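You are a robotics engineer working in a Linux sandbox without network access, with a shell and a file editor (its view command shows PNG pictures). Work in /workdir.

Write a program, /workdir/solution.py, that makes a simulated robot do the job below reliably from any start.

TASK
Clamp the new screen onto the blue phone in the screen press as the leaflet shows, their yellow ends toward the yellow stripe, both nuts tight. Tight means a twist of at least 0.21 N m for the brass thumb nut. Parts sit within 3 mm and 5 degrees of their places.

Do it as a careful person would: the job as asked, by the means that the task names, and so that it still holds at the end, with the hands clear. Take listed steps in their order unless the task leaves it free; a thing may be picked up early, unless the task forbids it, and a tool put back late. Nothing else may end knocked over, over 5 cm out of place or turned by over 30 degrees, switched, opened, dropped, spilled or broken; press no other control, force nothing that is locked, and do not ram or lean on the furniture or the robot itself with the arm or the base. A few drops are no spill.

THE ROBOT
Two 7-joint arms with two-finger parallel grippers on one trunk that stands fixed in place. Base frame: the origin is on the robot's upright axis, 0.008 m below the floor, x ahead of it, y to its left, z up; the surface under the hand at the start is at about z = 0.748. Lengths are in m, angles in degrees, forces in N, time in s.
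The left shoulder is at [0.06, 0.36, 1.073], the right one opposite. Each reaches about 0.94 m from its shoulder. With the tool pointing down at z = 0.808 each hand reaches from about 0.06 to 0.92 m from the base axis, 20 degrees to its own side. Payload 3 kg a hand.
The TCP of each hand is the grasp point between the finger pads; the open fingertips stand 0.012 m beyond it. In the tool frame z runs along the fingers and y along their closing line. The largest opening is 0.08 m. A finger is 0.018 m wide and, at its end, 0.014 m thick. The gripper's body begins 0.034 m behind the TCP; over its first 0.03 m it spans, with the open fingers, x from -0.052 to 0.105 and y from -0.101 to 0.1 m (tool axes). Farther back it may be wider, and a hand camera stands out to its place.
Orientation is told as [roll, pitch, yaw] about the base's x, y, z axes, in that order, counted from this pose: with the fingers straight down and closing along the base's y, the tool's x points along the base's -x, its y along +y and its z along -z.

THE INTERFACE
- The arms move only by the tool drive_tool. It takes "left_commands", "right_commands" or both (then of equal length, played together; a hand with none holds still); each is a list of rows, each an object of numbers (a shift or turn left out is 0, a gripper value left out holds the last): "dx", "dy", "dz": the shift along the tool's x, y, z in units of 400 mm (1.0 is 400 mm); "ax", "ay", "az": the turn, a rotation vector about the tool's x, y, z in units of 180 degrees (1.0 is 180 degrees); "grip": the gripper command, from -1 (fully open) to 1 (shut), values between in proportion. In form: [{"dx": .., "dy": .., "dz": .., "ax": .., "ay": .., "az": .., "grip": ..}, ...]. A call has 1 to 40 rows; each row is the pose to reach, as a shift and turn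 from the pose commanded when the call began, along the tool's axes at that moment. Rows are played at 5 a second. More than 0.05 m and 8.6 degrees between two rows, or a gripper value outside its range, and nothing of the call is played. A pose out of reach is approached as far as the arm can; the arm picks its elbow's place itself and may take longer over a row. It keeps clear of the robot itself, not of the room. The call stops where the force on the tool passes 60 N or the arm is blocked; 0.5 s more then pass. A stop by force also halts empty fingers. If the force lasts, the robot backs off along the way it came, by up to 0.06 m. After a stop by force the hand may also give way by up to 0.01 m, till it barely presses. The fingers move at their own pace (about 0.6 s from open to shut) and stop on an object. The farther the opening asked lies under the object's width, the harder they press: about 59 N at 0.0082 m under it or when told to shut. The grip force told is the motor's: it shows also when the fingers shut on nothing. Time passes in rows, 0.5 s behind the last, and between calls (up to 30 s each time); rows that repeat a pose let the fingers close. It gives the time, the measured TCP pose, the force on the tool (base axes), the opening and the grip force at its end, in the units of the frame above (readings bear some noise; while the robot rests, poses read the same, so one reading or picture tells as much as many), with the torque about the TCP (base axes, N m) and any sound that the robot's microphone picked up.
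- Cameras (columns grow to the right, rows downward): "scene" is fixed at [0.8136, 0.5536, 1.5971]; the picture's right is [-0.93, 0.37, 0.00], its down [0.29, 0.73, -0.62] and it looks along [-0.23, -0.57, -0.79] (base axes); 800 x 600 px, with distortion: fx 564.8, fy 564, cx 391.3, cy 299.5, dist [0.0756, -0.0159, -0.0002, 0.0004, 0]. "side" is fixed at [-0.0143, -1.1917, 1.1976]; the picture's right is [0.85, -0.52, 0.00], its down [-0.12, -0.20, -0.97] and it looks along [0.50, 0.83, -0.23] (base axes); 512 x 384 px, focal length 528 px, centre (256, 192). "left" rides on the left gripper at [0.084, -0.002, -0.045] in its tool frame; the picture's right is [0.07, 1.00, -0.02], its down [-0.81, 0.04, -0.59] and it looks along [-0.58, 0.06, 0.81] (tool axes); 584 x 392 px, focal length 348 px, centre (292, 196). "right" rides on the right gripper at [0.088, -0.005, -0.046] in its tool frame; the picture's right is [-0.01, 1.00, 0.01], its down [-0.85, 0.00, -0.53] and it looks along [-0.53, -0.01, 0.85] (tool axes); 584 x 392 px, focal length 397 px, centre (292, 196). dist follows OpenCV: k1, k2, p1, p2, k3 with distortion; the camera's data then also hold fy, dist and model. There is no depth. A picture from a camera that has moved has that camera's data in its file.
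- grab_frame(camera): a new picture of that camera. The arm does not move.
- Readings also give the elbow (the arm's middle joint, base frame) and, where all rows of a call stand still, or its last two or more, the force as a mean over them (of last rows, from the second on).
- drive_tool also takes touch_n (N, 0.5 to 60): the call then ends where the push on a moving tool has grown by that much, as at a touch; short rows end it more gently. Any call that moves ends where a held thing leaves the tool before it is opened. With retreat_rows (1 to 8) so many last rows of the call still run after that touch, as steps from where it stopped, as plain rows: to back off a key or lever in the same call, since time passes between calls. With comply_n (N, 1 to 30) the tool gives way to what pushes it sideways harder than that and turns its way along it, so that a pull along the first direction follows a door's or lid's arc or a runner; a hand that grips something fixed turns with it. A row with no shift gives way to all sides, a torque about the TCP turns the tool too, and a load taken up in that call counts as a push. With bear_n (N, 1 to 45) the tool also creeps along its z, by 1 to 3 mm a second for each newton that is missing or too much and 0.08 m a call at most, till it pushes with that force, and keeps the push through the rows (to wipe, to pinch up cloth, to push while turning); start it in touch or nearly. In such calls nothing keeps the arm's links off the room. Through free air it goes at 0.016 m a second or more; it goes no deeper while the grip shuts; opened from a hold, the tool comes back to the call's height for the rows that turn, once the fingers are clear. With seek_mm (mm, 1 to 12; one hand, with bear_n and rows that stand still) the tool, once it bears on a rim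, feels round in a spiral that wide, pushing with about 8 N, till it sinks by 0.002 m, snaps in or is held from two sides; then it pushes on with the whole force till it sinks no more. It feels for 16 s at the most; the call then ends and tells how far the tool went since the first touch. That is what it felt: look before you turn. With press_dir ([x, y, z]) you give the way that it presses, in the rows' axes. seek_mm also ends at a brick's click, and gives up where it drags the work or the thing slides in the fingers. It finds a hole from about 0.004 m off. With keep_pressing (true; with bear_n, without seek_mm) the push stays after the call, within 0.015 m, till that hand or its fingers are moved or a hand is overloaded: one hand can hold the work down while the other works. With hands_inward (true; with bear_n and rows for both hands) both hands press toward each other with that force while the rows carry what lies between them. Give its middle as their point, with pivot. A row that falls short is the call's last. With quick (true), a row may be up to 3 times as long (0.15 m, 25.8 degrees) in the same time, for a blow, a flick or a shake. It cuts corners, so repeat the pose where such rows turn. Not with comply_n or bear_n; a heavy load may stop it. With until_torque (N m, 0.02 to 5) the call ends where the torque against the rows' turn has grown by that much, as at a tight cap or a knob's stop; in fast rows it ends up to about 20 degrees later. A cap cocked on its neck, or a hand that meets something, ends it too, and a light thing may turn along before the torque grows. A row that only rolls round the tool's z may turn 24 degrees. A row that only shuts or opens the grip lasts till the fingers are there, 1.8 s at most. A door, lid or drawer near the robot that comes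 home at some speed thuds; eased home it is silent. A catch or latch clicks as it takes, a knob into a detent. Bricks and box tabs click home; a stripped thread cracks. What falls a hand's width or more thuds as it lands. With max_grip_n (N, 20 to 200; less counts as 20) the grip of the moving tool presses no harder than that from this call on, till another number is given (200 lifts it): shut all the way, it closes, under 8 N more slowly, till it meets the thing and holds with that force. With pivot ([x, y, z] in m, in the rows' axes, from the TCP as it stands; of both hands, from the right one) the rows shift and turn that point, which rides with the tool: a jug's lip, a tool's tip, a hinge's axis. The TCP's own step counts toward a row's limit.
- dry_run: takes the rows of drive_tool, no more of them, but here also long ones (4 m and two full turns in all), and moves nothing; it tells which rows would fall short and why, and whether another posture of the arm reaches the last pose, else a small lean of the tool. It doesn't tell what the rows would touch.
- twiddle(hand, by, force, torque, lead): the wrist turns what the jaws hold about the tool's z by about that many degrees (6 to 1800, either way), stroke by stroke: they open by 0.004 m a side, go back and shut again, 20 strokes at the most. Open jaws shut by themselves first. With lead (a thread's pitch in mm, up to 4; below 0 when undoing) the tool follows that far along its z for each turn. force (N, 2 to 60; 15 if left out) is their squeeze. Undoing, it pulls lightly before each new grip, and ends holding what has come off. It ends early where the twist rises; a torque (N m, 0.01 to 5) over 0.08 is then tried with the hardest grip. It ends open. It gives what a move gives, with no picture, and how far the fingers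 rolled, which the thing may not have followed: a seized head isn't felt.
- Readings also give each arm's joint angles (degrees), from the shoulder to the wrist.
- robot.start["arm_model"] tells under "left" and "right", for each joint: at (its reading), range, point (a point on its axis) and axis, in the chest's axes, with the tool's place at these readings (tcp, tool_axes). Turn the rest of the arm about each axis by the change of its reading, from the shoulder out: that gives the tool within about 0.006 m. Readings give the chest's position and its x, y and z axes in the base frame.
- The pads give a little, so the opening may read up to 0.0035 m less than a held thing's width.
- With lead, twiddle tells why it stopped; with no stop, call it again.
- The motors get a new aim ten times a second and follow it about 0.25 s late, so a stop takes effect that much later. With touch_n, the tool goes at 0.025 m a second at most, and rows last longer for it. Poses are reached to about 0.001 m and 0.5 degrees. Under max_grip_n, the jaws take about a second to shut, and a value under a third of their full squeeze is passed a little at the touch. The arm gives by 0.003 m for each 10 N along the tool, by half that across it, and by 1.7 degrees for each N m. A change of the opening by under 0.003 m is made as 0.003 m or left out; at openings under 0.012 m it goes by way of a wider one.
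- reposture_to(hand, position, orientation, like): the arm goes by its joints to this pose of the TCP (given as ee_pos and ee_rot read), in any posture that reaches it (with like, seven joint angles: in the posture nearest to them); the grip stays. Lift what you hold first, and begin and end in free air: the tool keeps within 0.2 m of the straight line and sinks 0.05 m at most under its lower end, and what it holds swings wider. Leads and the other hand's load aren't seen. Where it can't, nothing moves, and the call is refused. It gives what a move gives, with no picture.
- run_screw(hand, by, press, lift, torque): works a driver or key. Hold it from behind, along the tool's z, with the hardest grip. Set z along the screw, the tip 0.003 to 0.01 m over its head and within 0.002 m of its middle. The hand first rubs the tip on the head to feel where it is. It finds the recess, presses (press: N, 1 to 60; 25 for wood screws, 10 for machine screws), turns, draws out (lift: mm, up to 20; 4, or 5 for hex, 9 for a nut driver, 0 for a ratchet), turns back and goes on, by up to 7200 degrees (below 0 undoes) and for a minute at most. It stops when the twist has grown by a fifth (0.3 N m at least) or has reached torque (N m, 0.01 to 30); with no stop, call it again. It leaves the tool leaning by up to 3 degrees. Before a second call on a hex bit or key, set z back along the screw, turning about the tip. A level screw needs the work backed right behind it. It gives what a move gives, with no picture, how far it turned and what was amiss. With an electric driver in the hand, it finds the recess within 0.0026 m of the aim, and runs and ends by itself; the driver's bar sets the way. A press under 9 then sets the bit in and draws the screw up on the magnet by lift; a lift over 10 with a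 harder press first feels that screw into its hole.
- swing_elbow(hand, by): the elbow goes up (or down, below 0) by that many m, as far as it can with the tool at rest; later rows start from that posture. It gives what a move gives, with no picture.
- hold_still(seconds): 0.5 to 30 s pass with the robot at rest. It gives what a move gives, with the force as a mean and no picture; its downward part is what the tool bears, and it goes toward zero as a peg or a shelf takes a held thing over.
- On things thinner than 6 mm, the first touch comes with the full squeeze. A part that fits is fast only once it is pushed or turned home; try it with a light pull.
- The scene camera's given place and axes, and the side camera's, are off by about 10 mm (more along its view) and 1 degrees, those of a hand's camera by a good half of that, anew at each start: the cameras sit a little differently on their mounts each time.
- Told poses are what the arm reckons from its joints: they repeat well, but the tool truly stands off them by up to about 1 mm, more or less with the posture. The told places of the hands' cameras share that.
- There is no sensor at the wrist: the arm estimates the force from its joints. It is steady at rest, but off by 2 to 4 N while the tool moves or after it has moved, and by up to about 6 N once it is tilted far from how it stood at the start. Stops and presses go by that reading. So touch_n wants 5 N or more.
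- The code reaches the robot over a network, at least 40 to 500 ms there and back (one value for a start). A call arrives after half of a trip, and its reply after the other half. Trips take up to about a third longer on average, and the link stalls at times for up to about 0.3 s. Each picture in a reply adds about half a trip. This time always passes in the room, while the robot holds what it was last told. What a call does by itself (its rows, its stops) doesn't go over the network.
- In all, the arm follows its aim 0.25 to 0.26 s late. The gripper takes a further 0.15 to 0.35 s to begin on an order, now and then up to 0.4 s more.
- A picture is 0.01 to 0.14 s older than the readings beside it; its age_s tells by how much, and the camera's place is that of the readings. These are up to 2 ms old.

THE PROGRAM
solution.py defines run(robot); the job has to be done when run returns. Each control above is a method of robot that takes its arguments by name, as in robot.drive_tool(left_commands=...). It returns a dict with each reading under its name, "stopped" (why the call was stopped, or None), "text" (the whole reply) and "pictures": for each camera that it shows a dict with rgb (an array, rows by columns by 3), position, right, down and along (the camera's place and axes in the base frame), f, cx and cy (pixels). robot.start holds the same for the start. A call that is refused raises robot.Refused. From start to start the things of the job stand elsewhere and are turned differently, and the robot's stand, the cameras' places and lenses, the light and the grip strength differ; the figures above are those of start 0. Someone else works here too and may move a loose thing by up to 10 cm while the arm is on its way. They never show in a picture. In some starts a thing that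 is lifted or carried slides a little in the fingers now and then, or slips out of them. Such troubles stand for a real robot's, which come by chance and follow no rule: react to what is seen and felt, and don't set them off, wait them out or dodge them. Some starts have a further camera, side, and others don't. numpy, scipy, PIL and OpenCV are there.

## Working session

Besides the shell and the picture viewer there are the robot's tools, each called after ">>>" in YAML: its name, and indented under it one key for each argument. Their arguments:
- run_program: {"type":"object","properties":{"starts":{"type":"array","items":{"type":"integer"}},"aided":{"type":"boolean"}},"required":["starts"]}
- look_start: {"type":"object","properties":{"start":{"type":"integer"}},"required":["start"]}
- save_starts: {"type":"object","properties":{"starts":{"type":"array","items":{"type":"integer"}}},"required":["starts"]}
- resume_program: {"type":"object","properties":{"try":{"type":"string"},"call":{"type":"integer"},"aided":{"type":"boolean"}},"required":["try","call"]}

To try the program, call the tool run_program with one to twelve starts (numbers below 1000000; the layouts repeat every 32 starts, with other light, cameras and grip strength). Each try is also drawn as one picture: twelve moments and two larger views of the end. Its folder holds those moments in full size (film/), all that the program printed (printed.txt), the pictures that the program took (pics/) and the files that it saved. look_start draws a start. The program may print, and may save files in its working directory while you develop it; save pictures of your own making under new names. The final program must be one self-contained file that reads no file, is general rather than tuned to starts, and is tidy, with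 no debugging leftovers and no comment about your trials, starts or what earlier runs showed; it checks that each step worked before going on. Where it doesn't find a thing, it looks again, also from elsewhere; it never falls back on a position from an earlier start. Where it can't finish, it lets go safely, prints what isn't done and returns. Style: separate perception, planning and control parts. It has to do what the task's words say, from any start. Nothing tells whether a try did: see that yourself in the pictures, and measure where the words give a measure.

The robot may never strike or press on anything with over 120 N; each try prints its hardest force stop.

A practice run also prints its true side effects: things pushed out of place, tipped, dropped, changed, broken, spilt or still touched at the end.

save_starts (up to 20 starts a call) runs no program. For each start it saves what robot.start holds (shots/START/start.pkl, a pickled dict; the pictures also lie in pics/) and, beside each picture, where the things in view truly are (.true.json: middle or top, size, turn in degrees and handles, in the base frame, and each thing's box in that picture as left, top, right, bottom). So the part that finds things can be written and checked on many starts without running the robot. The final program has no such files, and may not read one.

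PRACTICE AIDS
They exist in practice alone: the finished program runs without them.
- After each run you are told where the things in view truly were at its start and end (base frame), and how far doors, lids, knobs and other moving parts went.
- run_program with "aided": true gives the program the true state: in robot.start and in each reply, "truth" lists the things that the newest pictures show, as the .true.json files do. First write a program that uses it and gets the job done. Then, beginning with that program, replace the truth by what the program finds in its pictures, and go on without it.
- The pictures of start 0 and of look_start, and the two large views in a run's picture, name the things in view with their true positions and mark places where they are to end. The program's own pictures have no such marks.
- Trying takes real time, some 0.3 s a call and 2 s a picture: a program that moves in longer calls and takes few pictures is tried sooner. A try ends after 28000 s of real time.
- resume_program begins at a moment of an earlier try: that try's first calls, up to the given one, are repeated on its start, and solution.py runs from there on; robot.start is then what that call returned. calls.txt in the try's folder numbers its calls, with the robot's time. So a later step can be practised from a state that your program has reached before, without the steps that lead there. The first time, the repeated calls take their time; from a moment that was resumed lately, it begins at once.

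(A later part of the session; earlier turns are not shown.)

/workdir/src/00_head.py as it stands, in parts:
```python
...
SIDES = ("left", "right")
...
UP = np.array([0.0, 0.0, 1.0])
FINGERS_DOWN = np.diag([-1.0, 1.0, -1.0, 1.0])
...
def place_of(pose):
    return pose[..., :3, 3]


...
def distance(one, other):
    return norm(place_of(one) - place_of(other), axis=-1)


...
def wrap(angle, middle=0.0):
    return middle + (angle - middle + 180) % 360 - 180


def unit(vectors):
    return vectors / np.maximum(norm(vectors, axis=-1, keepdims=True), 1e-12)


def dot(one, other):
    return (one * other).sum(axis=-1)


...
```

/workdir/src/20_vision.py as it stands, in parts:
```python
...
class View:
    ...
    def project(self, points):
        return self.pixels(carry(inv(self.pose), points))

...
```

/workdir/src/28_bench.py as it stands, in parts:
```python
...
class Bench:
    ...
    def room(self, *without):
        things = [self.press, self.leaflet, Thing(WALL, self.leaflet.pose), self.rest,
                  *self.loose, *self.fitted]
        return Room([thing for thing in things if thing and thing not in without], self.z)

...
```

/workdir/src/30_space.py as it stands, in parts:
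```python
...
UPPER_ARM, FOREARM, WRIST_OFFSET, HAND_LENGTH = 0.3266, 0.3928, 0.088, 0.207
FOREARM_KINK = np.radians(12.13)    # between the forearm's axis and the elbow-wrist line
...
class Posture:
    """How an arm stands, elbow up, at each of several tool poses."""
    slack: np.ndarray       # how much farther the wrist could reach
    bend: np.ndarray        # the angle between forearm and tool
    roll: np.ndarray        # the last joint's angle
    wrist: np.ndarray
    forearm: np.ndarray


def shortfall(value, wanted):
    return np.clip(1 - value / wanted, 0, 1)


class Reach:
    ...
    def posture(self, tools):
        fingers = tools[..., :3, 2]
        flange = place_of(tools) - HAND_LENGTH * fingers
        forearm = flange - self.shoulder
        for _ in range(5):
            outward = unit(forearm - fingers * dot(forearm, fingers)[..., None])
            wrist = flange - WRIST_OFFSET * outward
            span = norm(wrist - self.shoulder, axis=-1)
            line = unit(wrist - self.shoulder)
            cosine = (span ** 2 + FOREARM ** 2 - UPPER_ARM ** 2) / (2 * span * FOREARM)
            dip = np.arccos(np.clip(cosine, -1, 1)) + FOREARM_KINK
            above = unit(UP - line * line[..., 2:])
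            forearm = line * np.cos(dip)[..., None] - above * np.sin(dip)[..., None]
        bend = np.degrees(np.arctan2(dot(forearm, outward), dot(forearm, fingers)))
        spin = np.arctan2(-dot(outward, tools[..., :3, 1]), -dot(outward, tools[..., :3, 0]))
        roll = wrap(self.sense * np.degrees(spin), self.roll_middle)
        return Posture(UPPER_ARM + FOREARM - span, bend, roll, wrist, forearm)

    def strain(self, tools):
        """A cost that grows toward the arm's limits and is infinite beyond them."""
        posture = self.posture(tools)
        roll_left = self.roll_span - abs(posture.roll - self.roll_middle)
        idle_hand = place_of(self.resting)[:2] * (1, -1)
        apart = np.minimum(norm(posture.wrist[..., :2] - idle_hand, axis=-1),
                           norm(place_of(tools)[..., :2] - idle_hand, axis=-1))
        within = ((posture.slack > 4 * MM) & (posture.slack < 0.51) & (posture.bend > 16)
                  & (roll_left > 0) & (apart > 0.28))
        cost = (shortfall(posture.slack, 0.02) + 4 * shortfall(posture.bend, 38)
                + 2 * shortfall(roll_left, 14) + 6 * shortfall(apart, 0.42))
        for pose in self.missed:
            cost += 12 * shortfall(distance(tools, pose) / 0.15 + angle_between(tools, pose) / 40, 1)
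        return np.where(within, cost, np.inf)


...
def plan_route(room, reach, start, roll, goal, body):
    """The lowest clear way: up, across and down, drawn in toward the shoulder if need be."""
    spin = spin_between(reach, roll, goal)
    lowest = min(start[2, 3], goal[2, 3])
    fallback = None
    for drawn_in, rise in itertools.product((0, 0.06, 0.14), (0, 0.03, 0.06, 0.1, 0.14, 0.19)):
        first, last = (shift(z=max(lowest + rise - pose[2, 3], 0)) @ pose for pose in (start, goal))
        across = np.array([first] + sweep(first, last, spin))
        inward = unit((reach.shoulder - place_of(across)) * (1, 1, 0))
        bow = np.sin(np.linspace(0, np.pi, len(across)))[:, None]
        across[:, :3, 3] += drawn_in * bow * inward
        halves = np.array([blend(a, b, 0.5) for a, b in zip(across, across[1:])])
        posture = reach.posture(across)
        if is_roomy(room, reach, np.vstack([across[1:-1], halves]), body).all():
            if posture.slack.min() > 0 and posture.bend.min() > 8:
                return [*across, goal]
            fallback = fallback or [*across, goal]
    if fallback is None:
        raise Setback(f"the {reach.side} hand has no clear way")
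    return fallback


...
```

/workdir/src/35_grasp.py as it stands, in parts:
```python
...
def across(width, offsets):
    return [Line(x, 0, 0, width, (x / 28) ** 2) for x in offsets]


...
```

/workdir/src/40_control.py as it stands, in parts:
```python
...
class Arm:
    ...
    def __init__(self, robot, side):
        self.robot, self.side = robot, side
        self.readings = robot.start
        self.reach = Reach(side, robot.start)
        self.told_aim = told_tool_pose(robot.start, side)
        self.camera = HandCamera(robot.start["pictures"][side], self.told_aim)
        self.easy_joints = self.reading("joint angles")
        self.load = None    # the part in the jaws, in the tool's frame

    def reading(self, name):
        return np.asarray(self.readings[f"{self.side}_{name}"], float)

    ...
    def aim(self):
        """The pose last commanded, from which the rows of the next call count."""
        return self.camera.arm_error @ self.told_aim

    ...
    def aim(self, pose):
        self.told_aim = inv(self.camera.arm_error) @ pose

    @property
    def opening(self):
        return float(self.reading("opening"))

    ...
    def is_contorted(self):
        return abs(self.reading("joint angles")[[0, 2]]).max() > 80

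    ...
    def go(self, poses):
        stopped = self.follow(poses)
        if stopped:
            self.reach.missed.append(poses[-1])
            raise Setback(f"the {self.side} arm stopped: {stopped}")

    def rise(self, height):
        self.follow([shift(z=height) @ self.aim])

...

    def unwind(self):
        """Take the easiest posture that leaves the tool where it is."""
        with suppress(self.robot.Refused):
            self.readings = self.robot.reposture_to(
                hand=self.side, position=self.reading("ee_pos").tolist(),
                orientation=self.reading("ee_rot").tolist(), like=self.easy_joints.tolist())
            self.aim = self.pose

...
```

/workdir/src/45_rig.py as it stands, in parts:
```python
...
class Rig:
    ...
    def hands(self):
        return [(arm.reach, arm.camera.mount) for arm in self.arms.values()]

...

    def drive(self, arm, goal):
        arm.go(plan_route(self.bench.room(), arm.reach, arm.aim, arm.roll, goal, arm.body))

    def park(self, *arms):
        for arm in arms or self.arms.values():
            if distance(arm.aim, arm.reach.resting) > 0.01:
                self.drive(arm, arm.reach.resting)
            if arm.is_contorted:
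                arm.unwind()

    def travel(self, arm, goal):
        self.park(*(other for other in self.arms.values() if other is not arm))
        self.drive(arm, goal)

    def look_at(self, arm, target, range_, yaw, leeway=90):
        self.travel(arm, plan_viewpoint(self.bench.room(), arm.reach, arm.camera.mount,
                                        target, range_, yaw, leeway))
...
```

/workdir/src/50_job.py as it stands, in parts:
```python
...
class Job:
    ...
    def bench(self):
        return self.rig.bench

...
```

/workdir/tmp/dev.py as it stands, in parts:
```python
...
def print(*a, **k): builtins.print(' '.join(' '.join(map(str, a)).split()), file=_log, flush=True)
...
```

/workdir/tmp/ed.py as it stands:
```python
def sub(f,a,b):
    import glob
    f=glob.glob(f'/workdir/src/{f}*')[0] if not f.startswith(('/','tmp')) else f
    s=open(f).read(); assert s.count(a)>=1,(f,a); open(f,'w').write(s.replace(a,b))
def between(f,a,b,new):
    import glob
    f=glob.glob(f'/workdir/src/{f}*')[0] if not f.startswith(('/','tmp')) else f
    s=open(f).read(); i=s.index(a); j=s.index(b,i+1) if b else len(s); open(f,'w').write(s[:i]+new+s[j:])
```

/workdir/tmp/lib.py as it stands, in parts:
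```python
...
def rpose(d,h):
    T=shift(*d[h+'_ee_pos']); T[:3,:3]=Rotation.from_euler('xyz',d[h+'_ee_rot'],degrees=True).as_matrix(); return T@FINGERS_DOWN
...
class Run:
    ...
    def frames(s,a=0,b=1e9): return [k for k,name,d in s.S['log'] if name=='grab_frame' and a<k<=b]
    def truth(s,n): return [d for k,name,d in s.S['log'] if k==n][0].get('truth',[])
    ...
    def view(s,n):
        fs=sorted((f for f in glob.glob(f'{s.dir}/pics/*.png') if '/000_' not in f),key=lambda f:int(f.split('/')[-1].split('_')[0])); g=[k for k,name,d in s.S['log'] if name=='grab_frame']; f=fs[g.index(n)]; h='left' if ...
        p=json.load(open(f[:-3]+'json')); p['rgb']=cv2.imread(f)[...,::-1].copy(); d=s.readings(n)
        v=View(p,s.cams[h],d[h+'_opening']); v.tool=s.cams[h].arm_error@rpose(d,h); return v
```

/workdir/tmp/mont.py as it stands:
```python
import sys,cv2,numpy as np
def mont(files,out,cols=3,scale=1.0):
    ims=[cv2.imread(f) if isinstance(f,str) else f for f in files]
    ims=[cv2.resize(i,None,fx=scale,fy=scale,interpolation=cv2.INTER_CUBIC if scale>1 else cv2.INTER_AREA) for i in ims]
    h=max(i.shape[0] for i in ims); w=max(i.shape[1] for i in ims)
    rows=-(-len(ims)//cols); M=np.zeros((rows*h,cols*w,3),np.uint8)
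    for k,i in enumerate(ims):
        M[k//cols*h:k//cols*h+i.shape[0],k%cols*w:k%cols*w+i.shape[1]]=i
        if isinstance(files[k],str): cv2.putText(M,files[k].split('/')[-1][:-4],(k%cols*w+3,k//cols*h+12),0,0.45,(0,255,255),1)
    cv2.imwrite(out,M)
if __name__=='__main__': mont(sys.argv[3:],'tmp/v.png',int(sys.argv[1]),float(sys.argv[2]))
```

```bash
cd /workdir && cat tmp/lib.py tmp/world.py tmp/j.py; ls runs | tail -20
```

```text
import glob,sys,pickle,json,time,types
sys.path.insert(0,'/workdir/tmp')
from mont import mont
for _f in sorted(glob.glob('/workdir/src/[0-8]*.py')): exec(compile(open(_f).read(),_f,'exec'))
np.set_printoptions(precision=3,suppress=True,linewidth=200)
def rpose(d,h):
    T=shift(*d[h+'_ee_pos']); T[:3,:3]=Rotation.from_euler('xyz',d[h+'_ee_rot'],degrees=True).as_matrix(); return T@FINGERS_DOWN
def draw(view,things,k=1):
    im=cv2.resize(view.rgb[...,::-1],None,fx=k,fy=k,interpolation=cv2.INTER_CUBIC)
    for t in things:
        tc=inv(view.pose)@t.model
        for ch,P,n in expected_edges(view,t.shape,tc):
            u=view.pixels(carry(tc,P)); sh=view.shows(u); o,f=search_edges(view,ch,u.clip(-100,900),n,2)
            for p,s,g in zip(u,sh,f&(abs(o)<1.2)):
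                if abs(p).max()<2000: cv2.circle(im,tuple(int(round(a)) for a in (p+.5)*k-.5),0 if k<2 else 1,(255,0,0) if not s else (0,255,0) if g else (0,0,255),-1)
    return im

from ortho import truth
NAMES={'corner stop':STOP,'brass thumb nut':NUT,'red press pad':PAD,'new white screen':SCREEN,'screenless blue phone':PHONE,'black pressure bar':BAR,'cleaning alcohol bottle':BOTTLE_CAP,'cotton bud pot':POT_LID}
def true_things(T):
    sc=[t for t in T if 'bar' in t['name']][0]['size'][0]/.2326
    out=[]
    for t in T:
        sh=NAMES.get(t['name'])
        if sh: out.append(Thing(sh,shift(*t['centre'][:2],t['foot_top_z'][0])@turn(z=t['yaw']+180*(sh in (PHONE,SCREEN))),1 if sh in (BOTTLE_CAP,POT_LID) else sc))
    return out,sc,[t for t in T if 'bar' in t['name']][0]['foot_top_z'][0]
def shot(s):
    st=pickle.load(open(f'/workdir/shots/{s}/start.pkl','rb'))
    return st,[View(st['pictures'][h],HandCamera(st['pictures'][h],rpose(st,h)),.08) for h in SIDES],*true_things(truth(s))
def crop(view,things,r=60,k=2):
    c=view.project(things[0].middle[None])[0]; im=cv2.copyMakeBorder(draw(view,things,k),*[400*k]*4,0); c=((c.clip(-200,700)+400)*k).astype(int)
    return im[c[1]-r*k:c[1]+r*k,c[0]-r*k:c[0]+r*k]

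class Run:
    def __init__(s,r):
        s.dir=glob.glob(f'/workdir/runs/{r}')[0]; S=s.S=pickle.load(open(s.dir+'/state.pkl','rb')); s.cams={}
        for h in SIDES: s.cams[h]=HandCamera.__new__(HandCamera); vars(s.cams[h]).update(S['cams'][h])
        sh={x.name:x for x in (*KIT,*TALL_THINGS,PRESS,LEAFLET)}; th=lambda t:t and Thing(sh.get(t[0]) or rest_shape(*t[3]/MM),t[1],t[2])
        B=s.B=Bench.__new__(Bench); b=S['bench']
        B.press,B.leaflet,B.rest,B.loose,B.fitted=th(b['press']),th(b['leaflet']),th(b['rest']),[th(t) for t in b['loose']],[th(t) for t in b['fitted']]
        B.last_known={}; s.th=th
        s.hands=[(Reach(h,S['start']),s.cams[h].mount) for h in SIDES]
    def at(s,n):
        B=Bench.__new__(Bench); b=s.S['snaps'][n]; th=s.th
        B.press,B.leaflet,B.rest,B.loose,B.fitted=th(b['press']),th(b['leaflet']),th(b['rest']),[th(t) for t in b['loose']],[th(t) for t in b['fitted']]
        B.last_known={t.shape:t for t in map(th,b.get('last',[]))}; return B
    def frames(s,a=0,b=1e9): return [k for k,name,d in s.S['log'] if name=='grab_frame' and a<k<=b]
    def truth(s,n): return [d for k,name,d in s.S['log'] if k==n][0].get('truth',[])
    def readings(s,n): return ([s.S['start']]+[d for k,name,d in s.S['log'] if k<=n and 'left_ee_pos' in d])[-1]
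    def view(s,n):
        fs=sorted((f for f in glob.glob(f'{s.dir}/pics/*.png') if '/000_' not in f),key=lambda f:int(f.split('/')[-1].split('_')[0])); g=[k for k,name,d in s.S['log'] if name=='grab_frame']; f=fs[g.index(n)]; h='left' if 'left' in f else 'right'; assert len(fs)==len(g),(len(fs),len(g))
        p=json.load(open(f[:-3]+'json')); p['rgb']=cv2.imread(f)[...,::-1].copy(); d=s.readings(n)
        v=View(p,s.cams[h],d[h+'_opening']); v.tool=s.cams[h].arm_error@rpose(d,h); return v
from lib import *
def world(s):
    """Bench from truth + start pictures (cameras shifted so the parts match the truth)."""
    st,views,T,sc,z=shot(s)
    for v in views:
        d=[place_of(t.pose)-place_of(f.pose) for t in T for f in find_like(v,t.at(shift(z=t.pose[2,3]))) if distance(f.pose,t.pose)<.02]
        if d: v.camera.arm_error=shift(*np.median(d,axis=0)[:2])
    P=max([p for p in (find_press(v,z+.016*sc) for v in views) if p],key=lambda p:p.support)
    P=Thing(PRESS,shift(*place_of(P.pose)[:2],z+.016*sc)@turn(z=yaw_of(P.pose)),sc)
    bp=lambda x,y:Thing(LEAFLET,P.pose@shift(x,y,-.016*sc))
    L=max([fit_thing(bp(x,y),views,OF_ANY_SIZE,(30,20,10,5,3)) for x in (-.05,0,.05) for y in (-.065,-.105)],key=lambda f:f.support)
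    B=Bench.__new__(Bench); B.last_known={}; B.press,B.leaflet,B.fitted=P,L,[]; B.loose=[t.at(shift(z=(z+REST_HEIGHT*MM*sc*(t.shape in(PHONE,SCREEN)))-t.pose[2,3])@t.pose) for t in T]
    R=[t for t in truth(s) if 'rest' in t['name']]; S=B.lying(SCREEN)[0]
    R=R[0] if R else dict(centre=(S.middle+B.lying(PHONE)[0].middle)/2,yaw=yaw_of(S.pose),size=(.11,.19))
    B.rest=Thing(rest_shape(R['size'][0]/MM,R['size'][1]/MM,REST_HEIGHT*sc),shift(*R['centre'][:2],z)@turn(z=R['yaw'])); B.views=views
    return B,[(Reach(h,st),v.camera.mount) for h,v in zip(SIDES,views)]
def simulate(B,hands):
    out=[]
    for sh in KIT:
        n=0
        while B.free_seats(sh) and B.lying(sh):
            n+=1
            try:
                if n>3*KIT[sh]: raise Setback()
                m=MovePlanner(B,hands,sh).next_move()
            except Setback:
                out.append(sh.name[-4:].strip().upper()+'!!'); B.loose=[t for t in B.loose if t.shape is not sh]; B.fitted+=[Thing(sh,p,B.press.scale) for p in B.free_seats(sh)]; break
            held=m.leaving@inv(m.taking)@m.part.pose
            out.append(f"{sh.name.split()[-1][:2]}{m.side[0].upper()}{'' if m.kind==SEATING else {PUSHING:'~',SLIDING:'=',SETTING_ASIDE:'>'}[m.kind]}{m.cost:.0f}/t{180-tilt_of(m.taking):.0f}"+(f"l{tilt_of(held):.0f}" if tilt_of(held)>1 else ''))
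            if m.kind==SLIDING: B.relocate(B.rest,m.goal); out[-1]+=f'd{distance(m.goal,m.part.pose):.2f}'; continue
            B.loose.remove(m.part); (B.fitted if m.kind==SEATING else B.loose).append(m.part.at(m.goal))
    return ' '.join(out)
if __name__=='__main__':
  for s in map(int,sys.argv[1:]):
    B,hands=world(s); t0=time.time(); o=simulate(B,hands); r=inv(B.press.pose)@B.leaflet.pose
    print(s,f'L{r[1,3]:.3f},{B.leaflet.support:.1f}',o,f'{time.time()-t0:.0f}s',flush=True)
from lib import *
R=Run(sys.argv[1]); h=sys.argv[2]; reach=R.hands[SIDES.index(h)][0]
for n in map(int,sys.argv[3:]):
    d=R.readings(n); p=reach.posture(rpose(d,h))
    print(n,d[h+'_ee_pos'],d[h+'_ee_rot'],np.round(d[h+'_joint angles']).astype(int),np.round(d[h+'_elbow'],2),d[h+'_wrist_force'],f'slack {p.slack:.3f} bend {p.bend:.0f} roll {p.roll:.0f}',p.wrist.round(2))
    for l in d['text'].splitlines():
        if 'reach' in l or 'short' in l: print('    ',l[:260])
print(np.round(R.S['start']['arm_model'][h]['range']).tolist())
012_start21
013_start21
014_start2
014_start3
014_start5
015_start2
016_start11
016_start12
016_start19
016_start22
016_start23
016_start24
016_start7
016_start9
017_start1
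017_start13
017_start16
017_start19
017_start20
017_start4
```

```bash
cd /workdir/tmp && cat > jh.py <<'E'
from lib import *
R=Run(sys.argv[1]); h=sys.argv[2]; a,b=int(sys.argv[3]),int(sys.argv[4]); reach=R.hands[SIDES.index(h)][0]; last=None
for n,name,d in R.S['log']:
    if a<=n<=b and h+'_joint angles' in d:
        q=np.array(d[h+'_joint angles'])
        if last is None or abs(q-last).max()>int(sys.argv[5]):
            p=reach.posture(rpose(d,h)); last=q
            print(n,(np.array(d[h+'_ee_pos'])*100).round().astype(int),np.round(d[h+'_ee_rot']).astype(int),np.round(q).astype(int),(np.array(d[h+'_elbow'])*100).round().astype(int),f'b{p.bend:.0f} r{p.roll:.0f}')
E
python3 jh.py 017_start16 left 0 275 40; echo; python3 jh.py 017_start4 left 90 110 15;  python3 jh.py 017_start4 right 90 110 15
```

```text
3 [ 42  42 108] [ 0 22  0] [ -1 -19  -6 135  -4  86  -6] [  4  37 140] b86 r-7
11 [ 70  14 110] [0 5 0] [11 26  9 77 -2 82 20] [ 27  30 132] b82 r18
17 [ 42  42 108] [ 0 22  0] [ -7 -18   0 135  -3  86  -6] [  4  36 140] b86 r-7
29 [79 14 90] [-5 22 49] [ 8 55  7 60 17 72 56] [ 36  31 119] b73 r54
31 [76  9 90] [ 10   4 -20] [ 20  51   4  64 -14  69   9] [ 34  25 121] b69 r7
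33 [77  7 90] [ 10  20 -88] [ 22  52   9  66 -32  66 -49] [ 33  24 120] b65 r-52
35 [76  7 90] [  -2   22 -160] [  10   44   19   86  -44   45 -108] [ 32  28 125] b40 r-115
37 [ 46  38 106] [ -5  16 -20] [-13 -14  10 134   1  77 -23] [  6  34 140] b77 r-21
50 [82 46 83] [-9  4 25] [-15  58   8  65   3  59  13] [ 36  43 117] b60 r9
67 [79 28 89] [  -4   14 -150] [ -12   45   26   86  -39   49 -120] [ 34  39 124] b43 r-131
70 [78 31 85] [-10 -11  -3] [-8 43 12 93  3 34 -6] [ 33  38 125] b35 r-14
71 [77 34 81] [ 16  28 140] [-5 47  3 90 44 43 99] [ 35  38 123] b44 r98
79 [66 25 79] [-20  -3  -2] [-12  37  20 115  18  27 -15] [ 31  39 128] b32 r-28
80 [53 21 79] [ -10  -30 -146] [ -30   42   44  117  -16   60 -124] [ 31  44 127] b60 r-147
87 [46 15 80] [ -11   34 -143] [  8  23  28 138 -70  50 -45] [ 24  30 134] b41 r-49
89 [52 22 86] [-7 10  2] [-17  15  31 136   3  39  14] [ 22  36 136] b40 r5
94 [49 16 88] [ -13   18 -152] [-12  12  42 138 -47  44 -84] [ 20  33 137] b39 r-90
97 [55 20 83] [ 0 17 -4] [ -8  27  26 121 -10  52  20] [ 27  36 132] b52 r10
100 [54 20 87] [  -1    2 -125] [-28  17  45 136 -26  35 -88] [ 22  38 136] b32 r-103
101 [52 20 87] [-23  -6  89] [ -36   14   50  144  -78   20 -188] [ 20  38 137] b9 r-213
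102 [51 20 87] [-18 -24  50] [  63   13  -50  144  -89    3 -210] [ 17  28 137] b11 r131
104 [48 15 82] [ -23   26 -174] [ 83  26 -49 142 -41  24 -93] [ 14  18 133] b38 r-79
107 [50 19 80] [   0   45 -170] [  44   22  -20  140 -134   26  -12] [ 22  25 134] b31 r-19
113 [50 20 77] [   0  -25 -170] [  37   31  -19  125   28   52 -174] [ 26  24 130] b48 r-165
119 [46 15 80] [ -11   35 -143] [100  40 -58 144  -6  22 -86] [  9  12 129] b42 r-49
121 [52 22 86] [-7 10  2] [ 76  27 -60 134  45  50 -15] [ 17  21 134] b40 r5
126 [49 16 88] [ -13   19 -152] [  85   15  -54  141  -19   34 -102] [ 14  24 137] b39 r-90
129 [ 42  41 107] [-2 21 -7] [ 48 -29 -49 135 -20  88   6] [  4  48 137] b83 r-12
148 [78  7 87] [-13  29  47] [ 31  64 -32  55  62  79  44] [ 35  24 115] b69 r51
150 [77  2 89] [  0   0 -50] [ 45  63 -37  55  35  71 -37] [ 32  18 116] b66 r-25
152 [74 -1 88] [   1   22 -150] [  56   54  -33   79    9   42 -119] [ 26  14 121] b45 r-101
155 [76 21 82] [  7  21 -44] [ 43  68 -46  64  26  76 -40] [ 33  19 114] b74 r-22
163 [81 14 79] [   0   10 -169] [  31   62  -20   69   19   43 -160] [ 35  22 115] b42 r-148
172 [81 28 83] [ -6 -13 -20] [ 31  56 -35  81  53  48 -45] [ 34  25 119] b37 r-28
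173 [84 41 82] [ -4  22 105] [ 17  67 -41  66  68  64  69] [ 38  32 114] b49 r81
181 [79 22 91] [  5   1 -11] [ 41  57 -46  71  35  68 -14] [ 32  21 120] b62 r4
182 [75 13 79] [  0  20 -79] [ 44  66 -36  65  18  67 -64] [ 32  18 114] b67 r-48
191 [46 15 80] [ -10   35 -140] [ 97  36 -56 143 -15  23 -78] [ 10  13 130] b42 r-47
193 [49 20 80] [   0  -20 -168] [  30   23  -12  131   21   45 -167] [ 24  28 133] b44 r-162
199 [74  7 83] [  7  -7 -38] [ 52  55 -36  85  34  43 -30] [ 28  16 120] b39 r-8
200 [83  2 80] [  0 -20  10] [ 44  80 -42  46  36  48  29] [ 33  18 107] b45 r46
209 [ 42  42 108] [ 0 22  0] [ 46 -28 -47 134 -18  89  10] [  3  47 138] b85 r-7
232 [65 -5 89] [   4    5 -146] [  60   43  -30   90   22   48 -122] [ 23  15 126] b46 r-107
241 [75 -3 83] [  0 -14 -33] [ 54  65 -39  69  48  47 -25] [ 28  14 115] b39 r-5
242 [79  5 80] [  0  20 100] [ 44  71 -43  62  69  60  92] [ 33  18 112] b45 r105
251 [ 42  42 108] [ 0 22  0] [ 60 -39 -58 133 -26  94  19] [  4  54 135] b86 r-7
266 [79 11 92] [-5 22 49] [ 164  -82 -101   50  -54   85   82] [ 38  37 110] b76 r57
269 [77  7 92] [  12    8 -108] [160 -80 -97  76 -92  82 -52] [ 38  39 112] b46 r-76
272 [ 48  35 105] [ -5  14 -27] [ 93 -68 -70 128 -51 102  21] [ 15  64 122] b74 r-24

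91 [52 11 88] [ -3  28 -51] [  7  28  27 109 -18  74  -7] [ 27  30 132] b72 r-15
93 [48 10 88] [  -8   27 -152] [  2  13  35 137 -56  44 -68] [ 19  31 137] b38 r-73
96 [54 10 83] [ -4  28 -52] [  8  37  25 104 -22  72  -6] [ 30  29 128] b69 r-16
98 [50 13 82] [  0 -40 -52] [   8   20   20  135  136   15 -161] [ 24  31 134] b20 r-149
104 [50 12 80] [-16  -3  86] [ 37  35   1 112 151 -24 -31] [ 26  21 129] b7 r-215
105 [49 12 80] [-18  -1 123] [ 50  41 -12 104 163 -33  -3] [ 25  17 126] b21 r-162
91 [ 42 -42 108] [ 0 22  0] [ -9 -18   1 135  -3  86  -7] [  4 -35 140] b86 r-7
```

```bash
cd /workdir && cat > solution.py <<'E'
import numpy as np
def run(robot):
    def show(r): print(r['t'], r['left_ee_pos'], r['left_ee_rot'], r['left_joint angles'], r['left_elbow'], r.get('stopped'), [l for l in r['text'].splitlines() if not l.startswith(('left_','right_','chest','t:','left j','right j'))][:3])
    show(robot.start)
    for by in (0.2,0.2):
        try: show(robot.swing_elbow(hand='left', by=by))
        except robot.Refused as e: print('refused', e)
E
```

```text
(no output)
```

>>> resume_program:
  try: "017_start16"
  call: 119

```text
start 16: the program ran to its end; ended at 233 s after 2 calls; force stops 0; side effects: none; picture: runs/018_start16/film.png
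truly, at the start (base frame, m): corner stop middle [0.729, 0.247, 0.742], turned 135.0 degrees; corner stop middle [0.804, 0.436, 0.742], turned 25.0 degrees; corner stop middle [0.69, 0.062, 0.742], turned -165.0 degrees; corner stop middle [0.862, 0.364, 0.742], turned -75.0 degrees; screenless blue phone middle [0.644, -0.207, 0.755], turned 77.0 degrees; new white screen middle [0.774, -0.21, 0.753], turned -83.0 degrees; red press pad middle [0.374, 0.126, 0.739], turned 144.0 degrees; black pressure bar middle [0.53, 0.022, 0.739], turned 69.0 degrees; brass thumb nut middle [0.628, -0.03, 0.741], turned 155.0 degrees; brass thumb nut middle [0.649, 0.326, 0.741], turned 177.0 degrees; ribbed parts rest middle [0.727, -0.207, 0.743], turned -89.0 degrees
truly, at the end (base frame, m): corner stop middle [0.729, 0.247, 0.742], turned 135.0 degrees; corner stop middle [0.497, 0.202, 0.742], turned 103.0 degrees; corner stop middle [0.69, 0.062, 0.742], turned -165.0 degrees; corner stop middle [0.862, 0.364, 0.742], turned -75.0 degrees; screenless blue phone middle [0.644, -0.207, 0.755], turned 77.0 degrees; new white screen middle [0.774, -0.21, 0.753], turned -83.0 degrees; red press pad middle [0.374, 0.126, 0.739], turned 144.0 degrees; black pressure bar middle [0.53, 0.022, 0.739], turned 69.0 degrees; brass thumb nut middle [0.628, -0.03, 0.741], turned 155.0 degrees; brass thumb nut middle [0.649, 0.326, 0.741], turned 177.0 degrees; ribbed parts rest middle [0.727, -0.207, 0.743], turned -89.0 degrees
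230.4 [0.4638, 0.1506, 0.804] [-11.0, 34.6, -142.8] [100.3, 39.5, -57.8, 143.5, -6.4, 22.0, -86.3] [0.0861, 0.1161, 1.2891] None []
232.0 [0.4633, 0.1498, 0.8037] [-11.2, 34.5, -143.1] [72.0, 24.2, -35.4, 140.3, -46.5, 31.5, -58.4] [0.1649, 0.193, 1.334] None ['left hand out of reach, approached as far as the arm can: row 1']
233.3 [0.4634, 0.1496, 0.8039] [-11.1, 34.5, -143.0] [55.8, 21.2, -19.9, 139.2, -54.7, 36.3, -53.2] [0.188, 0.2219, 1.3402] None ['left hand out of reach, approached as far as the arm can: row 1']
```

```bash
cd /workdir && PYTHONPATH=tmp python3 - <<'E'
from ed import *
sub('30','''    roll: np.ndarray        # the last joint's angle
    wrist: np.ndarray
''','''    twist: np.ndarray       # the forearm's turn about its own axis
    roll: np.ndarray        # the last joint's angle
    elbow: np.ndarray
    wrist: np.ndarray
''')
between('30','''            dip = np.arccos(''','''    def strain''','''            dip = np.arccos(np.clip(cosine, -1, 1))[..., None]
            above = unit(UP - line * line[..., 2:])
            forearm = line * np.cos(dip + FOREARM_KINK) - above * np.sin(dip + FOREARM_KINK)
        elbow = wrist - FOREARM * (line * np.cos(dip) - above * np.sin(dip))
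        bend = np.degrees(np.arctan2(dot(forearm, outward), dot(forearm, fingers)))
        hinges = dot(unit(np.cross(forearm, fingers)), np.cross(above, line))
        twist = np.degrees(np.arccos(np.clip(hinges, -1, 1)))
        spin = np.arctan2(-dot(outward, tools[..., :3, 1]), -dot(outward, tools[..., :3, 0]))
        roll = wrap(self.sense * np.degrees(spin), self.roll_middle)
        return Posture(UPPER_ARM + FOREARM - span, bend, twist, roll, elbow, wrist, forearm)

    def can_pass(self, tools):
        """Whether the arm gets along these poses without stretching out or flipping its wrist."""
        posture = self.posture(tools)
        return (posture.slack.min() > 0 and posture.bend.min() > 12 and posture.twist.max() < 115
                and abs(posture.roll - self.roll_middle).max() < self.roll_span + 4)

''')
sub('30','''                  & (roll_left > 0) & (apart > 0.28))''','''                  & (posture.twist < 100) & (roll_left > 0) & (apart > 0.28))''')
sub('30','''                + 2 * shortfall(roll_left, 14) + 6 * shortfall(apart, 0.42))''','''                + 3 * shortfall(100 - posture.twist, 40) + 2 * shortfall(roll_left, 14)
                + 6 * shortfall(apart, 0.42))''')
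sub('30','''        posture = reach.posture(across)
        if is_roomy''','''        if is_roomy''')
sub('30','''            if posture.slack.min() > 0 and posture.bend.min() > 8:''','''            if reach.can_pass(np.vstack([halves, across[1:]])):''')
sub('40','''        return abs(self.reading("joint angles")[[0, 2]]).max() > 80''','''        """Whether the shoulder, the upper arm or the forearm has wound far round."""
        return (abs(self.reading("joint angles")[[0, 2, 4]]) > (100, 65, 115)).any()''')
between('40','''    def unwind''','''    def open''','''    def raise_elbow(self):
        """Bring the elbow back up, where the plans expect it, if it has drifted aside."""
        droop = self.reach.posture(self.pose).elbow[2] - self.reading("elbow")[2]
        if droop > 0.015:
            with suppress(self.robot.Refused):
                self.readings = self.robot.swing_elbow(hand=self.side, by=float(droop))

    def unwind(self):
        """From high above the bench, go by the joints to the resting pose and an easy posture."""
        resting = inv(self.camera.arm_error) @ self.reach.resting
        angles = Rotation.from_matrix((resting @ FINGERS_DOWN)[:3, :3]).as_euler("xyz", degrees=True)
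        if self.aim[2, 3] > resting[2, 3] - 0.08:
            with suppress(self.robot.Refused):
                self.readings = self.robot.reposture_to(
                    hand=self.side, position=place_of(resting).tolist(),
                    orientation=angles.tolist(), like=self.easy_joints.tolist())
                self.aim = self.pose

''')
sub('40','''self.easy_joints = self.reading("joint angles")''','''self.easy_joints = self.reading("joint angles") * (0, 1, 0, 1, 0, 1, 0)''')
between('45','''    def drive''','''    def travel''','''    def drive(self, arm, goal):
        if not arm.load:
            arm.raise_elbow()
        arm.go(plan_route(self.bench.room(), arm.reach, arm.aim, arm.roll, goal, arm.body))

    def park(self, *arms):
        for arm in arms or self.arms.values():
            resting = arm.reach.resting
            if arm.is_contorted:
                arm.rise(resting[2, 3] - arm.aim[2, 3])
                arm.unwind()
            if distance(arm.aim, resting) > 0.01:
                self.drive(arm, resting)
                arm.unwind()

''')
E
cd tmp && cat > je.py <<'E'
from lib import *
for r in sys.argv[1:]:
  R=Run(r)
  for h in SIDES:
    reach=R.hands[SIDES.index(h)][0]; rows=[]
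    for n,name,d in R.S['log']:
        if h+'_joint angles' in d:
            q=np.array(d[h+'_joint angles']); p=reach.posture(rpose(d,h)); rows.append((abs(q[2]),(p.elbow[2]-d[h+'_elbow'][2])*1000,p.twist-abs(q[4]),p.twist))
    rows=np.array(rows); s=rows[:,0]<10
    print(r,h,'droop small j3',np.percentile(rows[s,1],[0,50,100]).round(1),'all',np.percentile(rows[:,1],[50,90,100]).round(1),'twist err',np.percentile(rows[s,2],[0,50,100]).round(),'max twist',rows[:,3].max().round())
E
python3 je.py 015_start2 016_start12 016_start22 017_start16; export OMP_NUM_THREADS=1; (python3 world.py $(seq 0 15) > w0.txt 2>&1 & python3 world.py $(seq 16 31) > w1.txt 2>&1; wait); cat w0.txt w1.txt | grep '!!\|[=~>]\|Error' | cut -c1-260
```

```text
015_start2 left droop small j3 [-0.3  0.3  2. ] all [ 2.8 17.1 36.8] twist err [-10.  -2.   9.] max twist 27.0
015_start2 right droop small j3 [-1.6  0.   1.5] all [1.9 5.2 9.6] twist err [-6.  5.  8.] max twist 36.0
016_start12 left droop small j3 [-0.4  0.8  2. ] all [ 2.  20.6 61.4] twist err [-9. -6.  8.] max twist 52.0
016_start12 right droop small j3 [-0.5  1.   1.7] all [17.9 19.9 38.9] twist err [-7. -3.  6.] max twist 28.0
016_start22 left droop small j3 [-1.2  0.1  1.9] all [ 0.7 12.1 22.4] twist err [-9. -1.  5.] max twist 47.0
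016_start22 right droop small j3 [-0.6 -0.2  2.5] all [ 2.4 11.7 53.7] twist err [-13.   0.   6.] max twist 39.0
017_start16 left droop small j3 [-0.2  0.1  2. ] all [ 20.2  73.2 178.3] twist err [-7. -1.  8.] max twist 136.0
017_start16 right droop small j3 [-0.4 -0.   0.6] all [ 0.   8.9 29.5] twist err [-2.  2.  2.] max twist 39.0
  File "/workdir/tmp/world.py", line 35, in <module>
    B,hands=world(s); t0=time.time(); o=simulate(B,hands); r=inv(B.press.pose)@B.leaflet.pose
            ~~~~~^^^
    st,views,T,sc,z=shot(s)
                    ~~~~^^^
                                                                                                      ~~~~~~~~~~~^^^^^^^^^^
    sc=[t for t in T if 'bar' in t['name']][0]['size'][0]/.2326
       ~~~~~~~~~~~~~~~~~~~~~~~~~~~~~~~~~~~~^^^
IndexError: list index out of range
  File "/workdir/tmp/world.py", line 35, in <module>
    B,hands=world(s); t0=time.time(); o=simulate(B,hands); r=inv(B.press.pose)@B.leaflet.pose
            ~~~~~^^^
    st,views,T,sc,z=shot(s)
                    ~~~~^^^
                                                                                                      ~~~~~~~~~~~^^^^^^^^^^
    sc=[t for t in T if 'bar' in t['name']][0]['size'][0]/.2326
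       ~~~~~~~~~~~~~~~~~~~~~~~~~~~~~~~~~~~~^^^
IndexError: list index out of range
```

```bash
cd /workdir/tmp; export OMP_NUM_THREADS=1; for s in 32 33 36 39 $(seq 0 31); do echo $s; done | xargs -P2 -I{} sh -c 'python3 world.py {} 2>/dev/null || echo {} nodata' > w.txt; grep '!!\|[=~>]\|nodata' w.txt | sort -n | cut -c1-230
```

```text
0 nodata
1 nodata
2 nodata
3 nodata
4 nodata
5 nodata
6 nodata
7 nodata
8 nodata
9 nodata
10 nodata
11 nodata
12 nodata
13 nodata
14 nodata
15 nodata
16 nodata
17 nodata
18 nodata
19 nodata
20 nodata
21 nodata
22 nodata
23 nodata
24 nodata
25 nodata
26 nodata
27 nodata
28 nodata
29 nodata
30 nodata
31 nodata
32 nodata
33 nodata
36 nodata
39 nodata
```

```bash
cd /workdir/tmp; grep -n "def truth" -A8 ortho.py; ls ../shots/0 ../shots/0/pics
```

```text
11:def truth(s):
12-    th={}
13-    for f in glob.glob(f'shots/{s}/pics/*.true.json'):
14-        for t in json.load(open(f))['things']:
15-            th[(t['name'],tuple(t['centre']))]=t
16-    return list(th.values())
17-if __name__=='__main__':
18-  ims=[]
19-  for s in range(32):
../shots/0:
pics
start.pkl

../shots/0/pics:
000_left.json
000_left.png
000_left.true.json
000_right.json
000_right.png
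000_right.true.json
000_scene.json
000_scene.png
000_scene.true.json
000_side.json
000_side.png
000_side.true.json
```

```bash
cd /workdir; sed -i "s#f'shots/{s}/pics/\*.true#f'/workdir/shots/{s}/pics/*.true#" tmp/ortho.py; export OMP_NUM_THREADS=1; seq 0 31 | xargs -P2 -I{} sh -c 'python3 tmp/world.py {} 2>/dev/null || echo {} nodata' > tmp/w.txt; grep '!!\|[=~>]\|nodata' tmp/w.txt | sort -n | cut -c1-230
```

```text
0 L-0.103,0.8 stL1/t15 stL1/t10 stL2/t25 stL>12/t20 stR2/t20 phR3/t10l6 scR4/t15l6 paR4/t25l6 baL1/t15 nuL0/t0 nuL3/t30 9s
7 L-0.101,1.0 stR1/t0 stL2/t5 stL>7/t5 stR1/t5 stL>7/t15 stR1/t15 phR0/t5 scR1/t0 paR2/t25 baR2/t0 nuL0/t15 nuR1/t10 12s
9 L-0.089,0.7 stR1/t0 stR1/t10 stL1/t10 stL>10/t15 stR4/t30 phR3/t5 scR1/t15 paR1/t15 baR0/t15 nuR1/t5 nuL2/t20 8s
11 L-0.096,0.7 stL0/t0 stL1/t15 stL2/t15 stL>8/t0 stR0/t0 phR0/t5 scR1/t0 paR4/t20 baR1/t10 nuL0/t0 nuL2/t25 10s
12 L-0.126,0.9 stL0/t0 stL1/t5 stR1/t10 stR6/t30 phR7/t15l15 scR=20/t0d0.06 scR8/t5l18 paL2/t10 baL1/t20 nuL0/t5 nuL2/t25 12s
19 L-0.111,0.7 stL2/t10 stL2/t15 stL2/t10 stL>11/t5 stR6/t30 phR7/t15l15 scR=22/t0d0.12 scR8/t10l15 paR5/t10l15 baL1/t15 nuL0/t0 nuL3/t30 15s
22 L-0.114,0.5 stR1/t0 stL2/t15 stL6/t35 stL>9/t5 stR2/t20 phR3/t10l6 scR=16/t0d0.08 scR4/t15l6 paR3/t15l6 baL7/t40 nuR0/t10 nuR1/t20 13s
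23 L-0.114,0.8 stL1/t5 stL1/t10 stL1/t10 stL3/t25 phR6/t20l12 scR>8/t0 scL3/t20 paR6/t25l12 baL0/t10 nuL0/t5 nuR0/t15 12s
24 L-0.111,0.7 stL1/t5 stL1/t15 stL2/t20 stR8/t30l3 phR6/t5l15 scR=18/t0d0.02 scR7/t10l15 paL2/t25 baL2/t25 nuL0/t0 nuR0/t15 13s
29 L-0.080,0.6 stL1/t5 stL1/t5 stL1/t10 stL1/t0 phL3/t15 scR>6/t10 scL1/t10 paR>7/t20 paL0/t5 baL0/t15 nuL0/t10 nuL0/t10 15s
```

```bash
cd /workdir/tmp; sed -n 1,60p ../runs/017_start1/log.txt | grep -v 'holds\|feel' | cut -c1-170 | sed -n 3,26p; cat mont.py
```

```text
[46 t81] MOVE seat left corner stop [74.8 12.5 74.4] [74.6 1.7 75.1] w30 cost 0.5 tilt 0 lean 0 drop 0.0
[51 t106] still_there 1 [-0.6 0.5 0.1 0. 0. 0.2] 0.94 T [-0. -0.2 1.4] yaw -1 tilt 0
[51 t106] still_there 1 [-0. 0. 0.1 0. 0. 0. ] 0.94 T [ 0. -0.2 1.3] yaw -1 tilt 0
[53 t108] still_there 2 [-0.6 0.5 -0.2 0. 0. 0.2] 0.95 T [-0.1 -0.2 1.7] yaw -1 tilt 0
[53 t108] still_there 1 [-0.1 0.1 0.1 0. 0. -0. ] 0.98 T [-0. -0.3 1.6] yaw -1 tilt 0
[56 t114] in_hand [-0.5 -0.6 0.2 0. -0.8 -0.6] 0.94 T [ 0.2 -0.1 1.6] yaw -1 tilt 0
[59 t119] INJECT drop from [-20. 148. 67.]
Setback: injected
[62 t124] SEARCH corner stop
[68 t137] anyhow 136 3 2s [75.8 13.2 74.4] 0.87 tilt 1 T [-0.1 -0. 0.6] yaw 0 tilt 180
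[68 t137] lacking 0 free 4
[68 t137] MOVE seat left corner stop [75.2 19.1 74.4] [74.6 1.7 75.1] w30 cost 0.5 tilt 0 lean 0 drop 0.0
[71 t148] still_there 1 [-0.6 0.6 0.1 0. 0. 0.7] 0.99 T [0.1 0.3 1.4] yaw -0 tilt 0
[71 t148] still_there 1 [-0. 0. 0. 0. 0. -0.] 0.99 T [0.1 0.3 1.3] yaw -0 tilt 0
[73 t150] still_there 2 [-0.4 0.6 -0.2 0. 0. 0.8] 0.97 T [-0.1 0.4 1.7] yaw -0 tilt 0
[73 t150] still_there 1 [0.1 0. 0. 0. 0. 0.2] 0.97 T [-0.2 0.4 1.7] yaw -1 tilt 0
[76 t156] in_hand [-0. -0.5 0.2 -0. 0. -0.6] 0.92 T [-0.3 0.3 1.7] yaw -0 tilt 0
[79 t162] in_hand [-0. -0. 0.6 -0. -0.3 -0. ] 0.90 T [-0.6 0.5 0. ] yaw 0 tilt 0
[81 t165] INJECT drop from [-21. 61. 32.]
Setback: injected
[85 t171] SEARCH corner stop
[92 t188] anyhow 140 3 2s [74.6 1.6 75.8] 0.92 tilt 2 T [-0.3 -0.2 1.6] yaw -0 tilt 0
[92 t188] lacking 0 free 3
[92 t188] MOVE seat left corner stop [83.2 12.4 74.4] [ 73.5 -10.1 75.1] w30 cost 0.8 tilt 10 lean 0 drop 0.0
import sys,cv2,numpy as np
def mont(files,out,cols=3,scale=1.0):
    ims=[cv2.imread(f) if isinstance(f,str) else f for f in files]
    ims=[cv2.resize(i,None,fx=scale,fy=scale,interpolation=cv2.INTER_CUBIC if scale>1 else cv2.INTER_AREA) for i in ims]
    h=max(i.shape[0] for i in ims); w=max(i.shape[1] for i in ims)
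    rows=-(-len(ims)//cols); M=np.zeros((rows*h,cols*w,3),np.uint8)
    for k,i in enumerate(ims):
        M[k//cols*h:k//cols*h+i.shape[0],k%cols*w:k%cols*w+i.shape[1]]=i
        if isinstance(files[k],str): cv2.putText(M,files[k].split('/')[-1][:-4],(k%cols*w+3,k//cols*h+12),0,0.45,(0,255,255),1)
    cv2.imwrite(out,M)
if __name__=='__main__': mont(sys.argv[3:],'tmp/v.png',int(sys.argv[1]),float(sys.argv[2]))
```

```bash
cd /workdir/tmp; cat > u1.py <<'E'
from lib import *
def cut(v,p,r=50,k=3):
    c=v.project(np.array([p]))[0].astype(int); im=cv2.copyMakeBorder(v.rgb[...,::-1],200,200,200,200,0)
    return cv2.resize(im[c[1]+200-r:c[1]+200+r,c[0]+200-r:c[0]+200+r],None,fx=k,fy=k,interpolation=cv2.INTER_CUBIC)
if __name__=='__main__':
  ims=[]
  R=Run('017_start1')
  for n in R.frames(62,68): ims.append(cut(R.view(n),(.758,.132,.744)))
  for n in R.frames(46,53): ims.append(cut(R.view(n),(.748,.125,.744),*((50,3) if n<52 else (75,2))))
  R=Run('017_start19')
  for n in R.frames(128,136):
    t=[t for t in R.truth(n) if t['name']=='corner stop' and t.get('tilt',0)>170]
    if t: ims.append(cut(R.view(n),t[0]['centre']))
  for n in R.frames(136,143):
    t=[t for t in R.truth(n) if t['name']=='corner stop' and t.get('tilt',0)>170]
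    if t: ims.append(cut(R.view(n),t[0]['centre'],75,2))
  mont(ims,'v.png',5)
E
python3 u1.py
```

```text
(no output)
```

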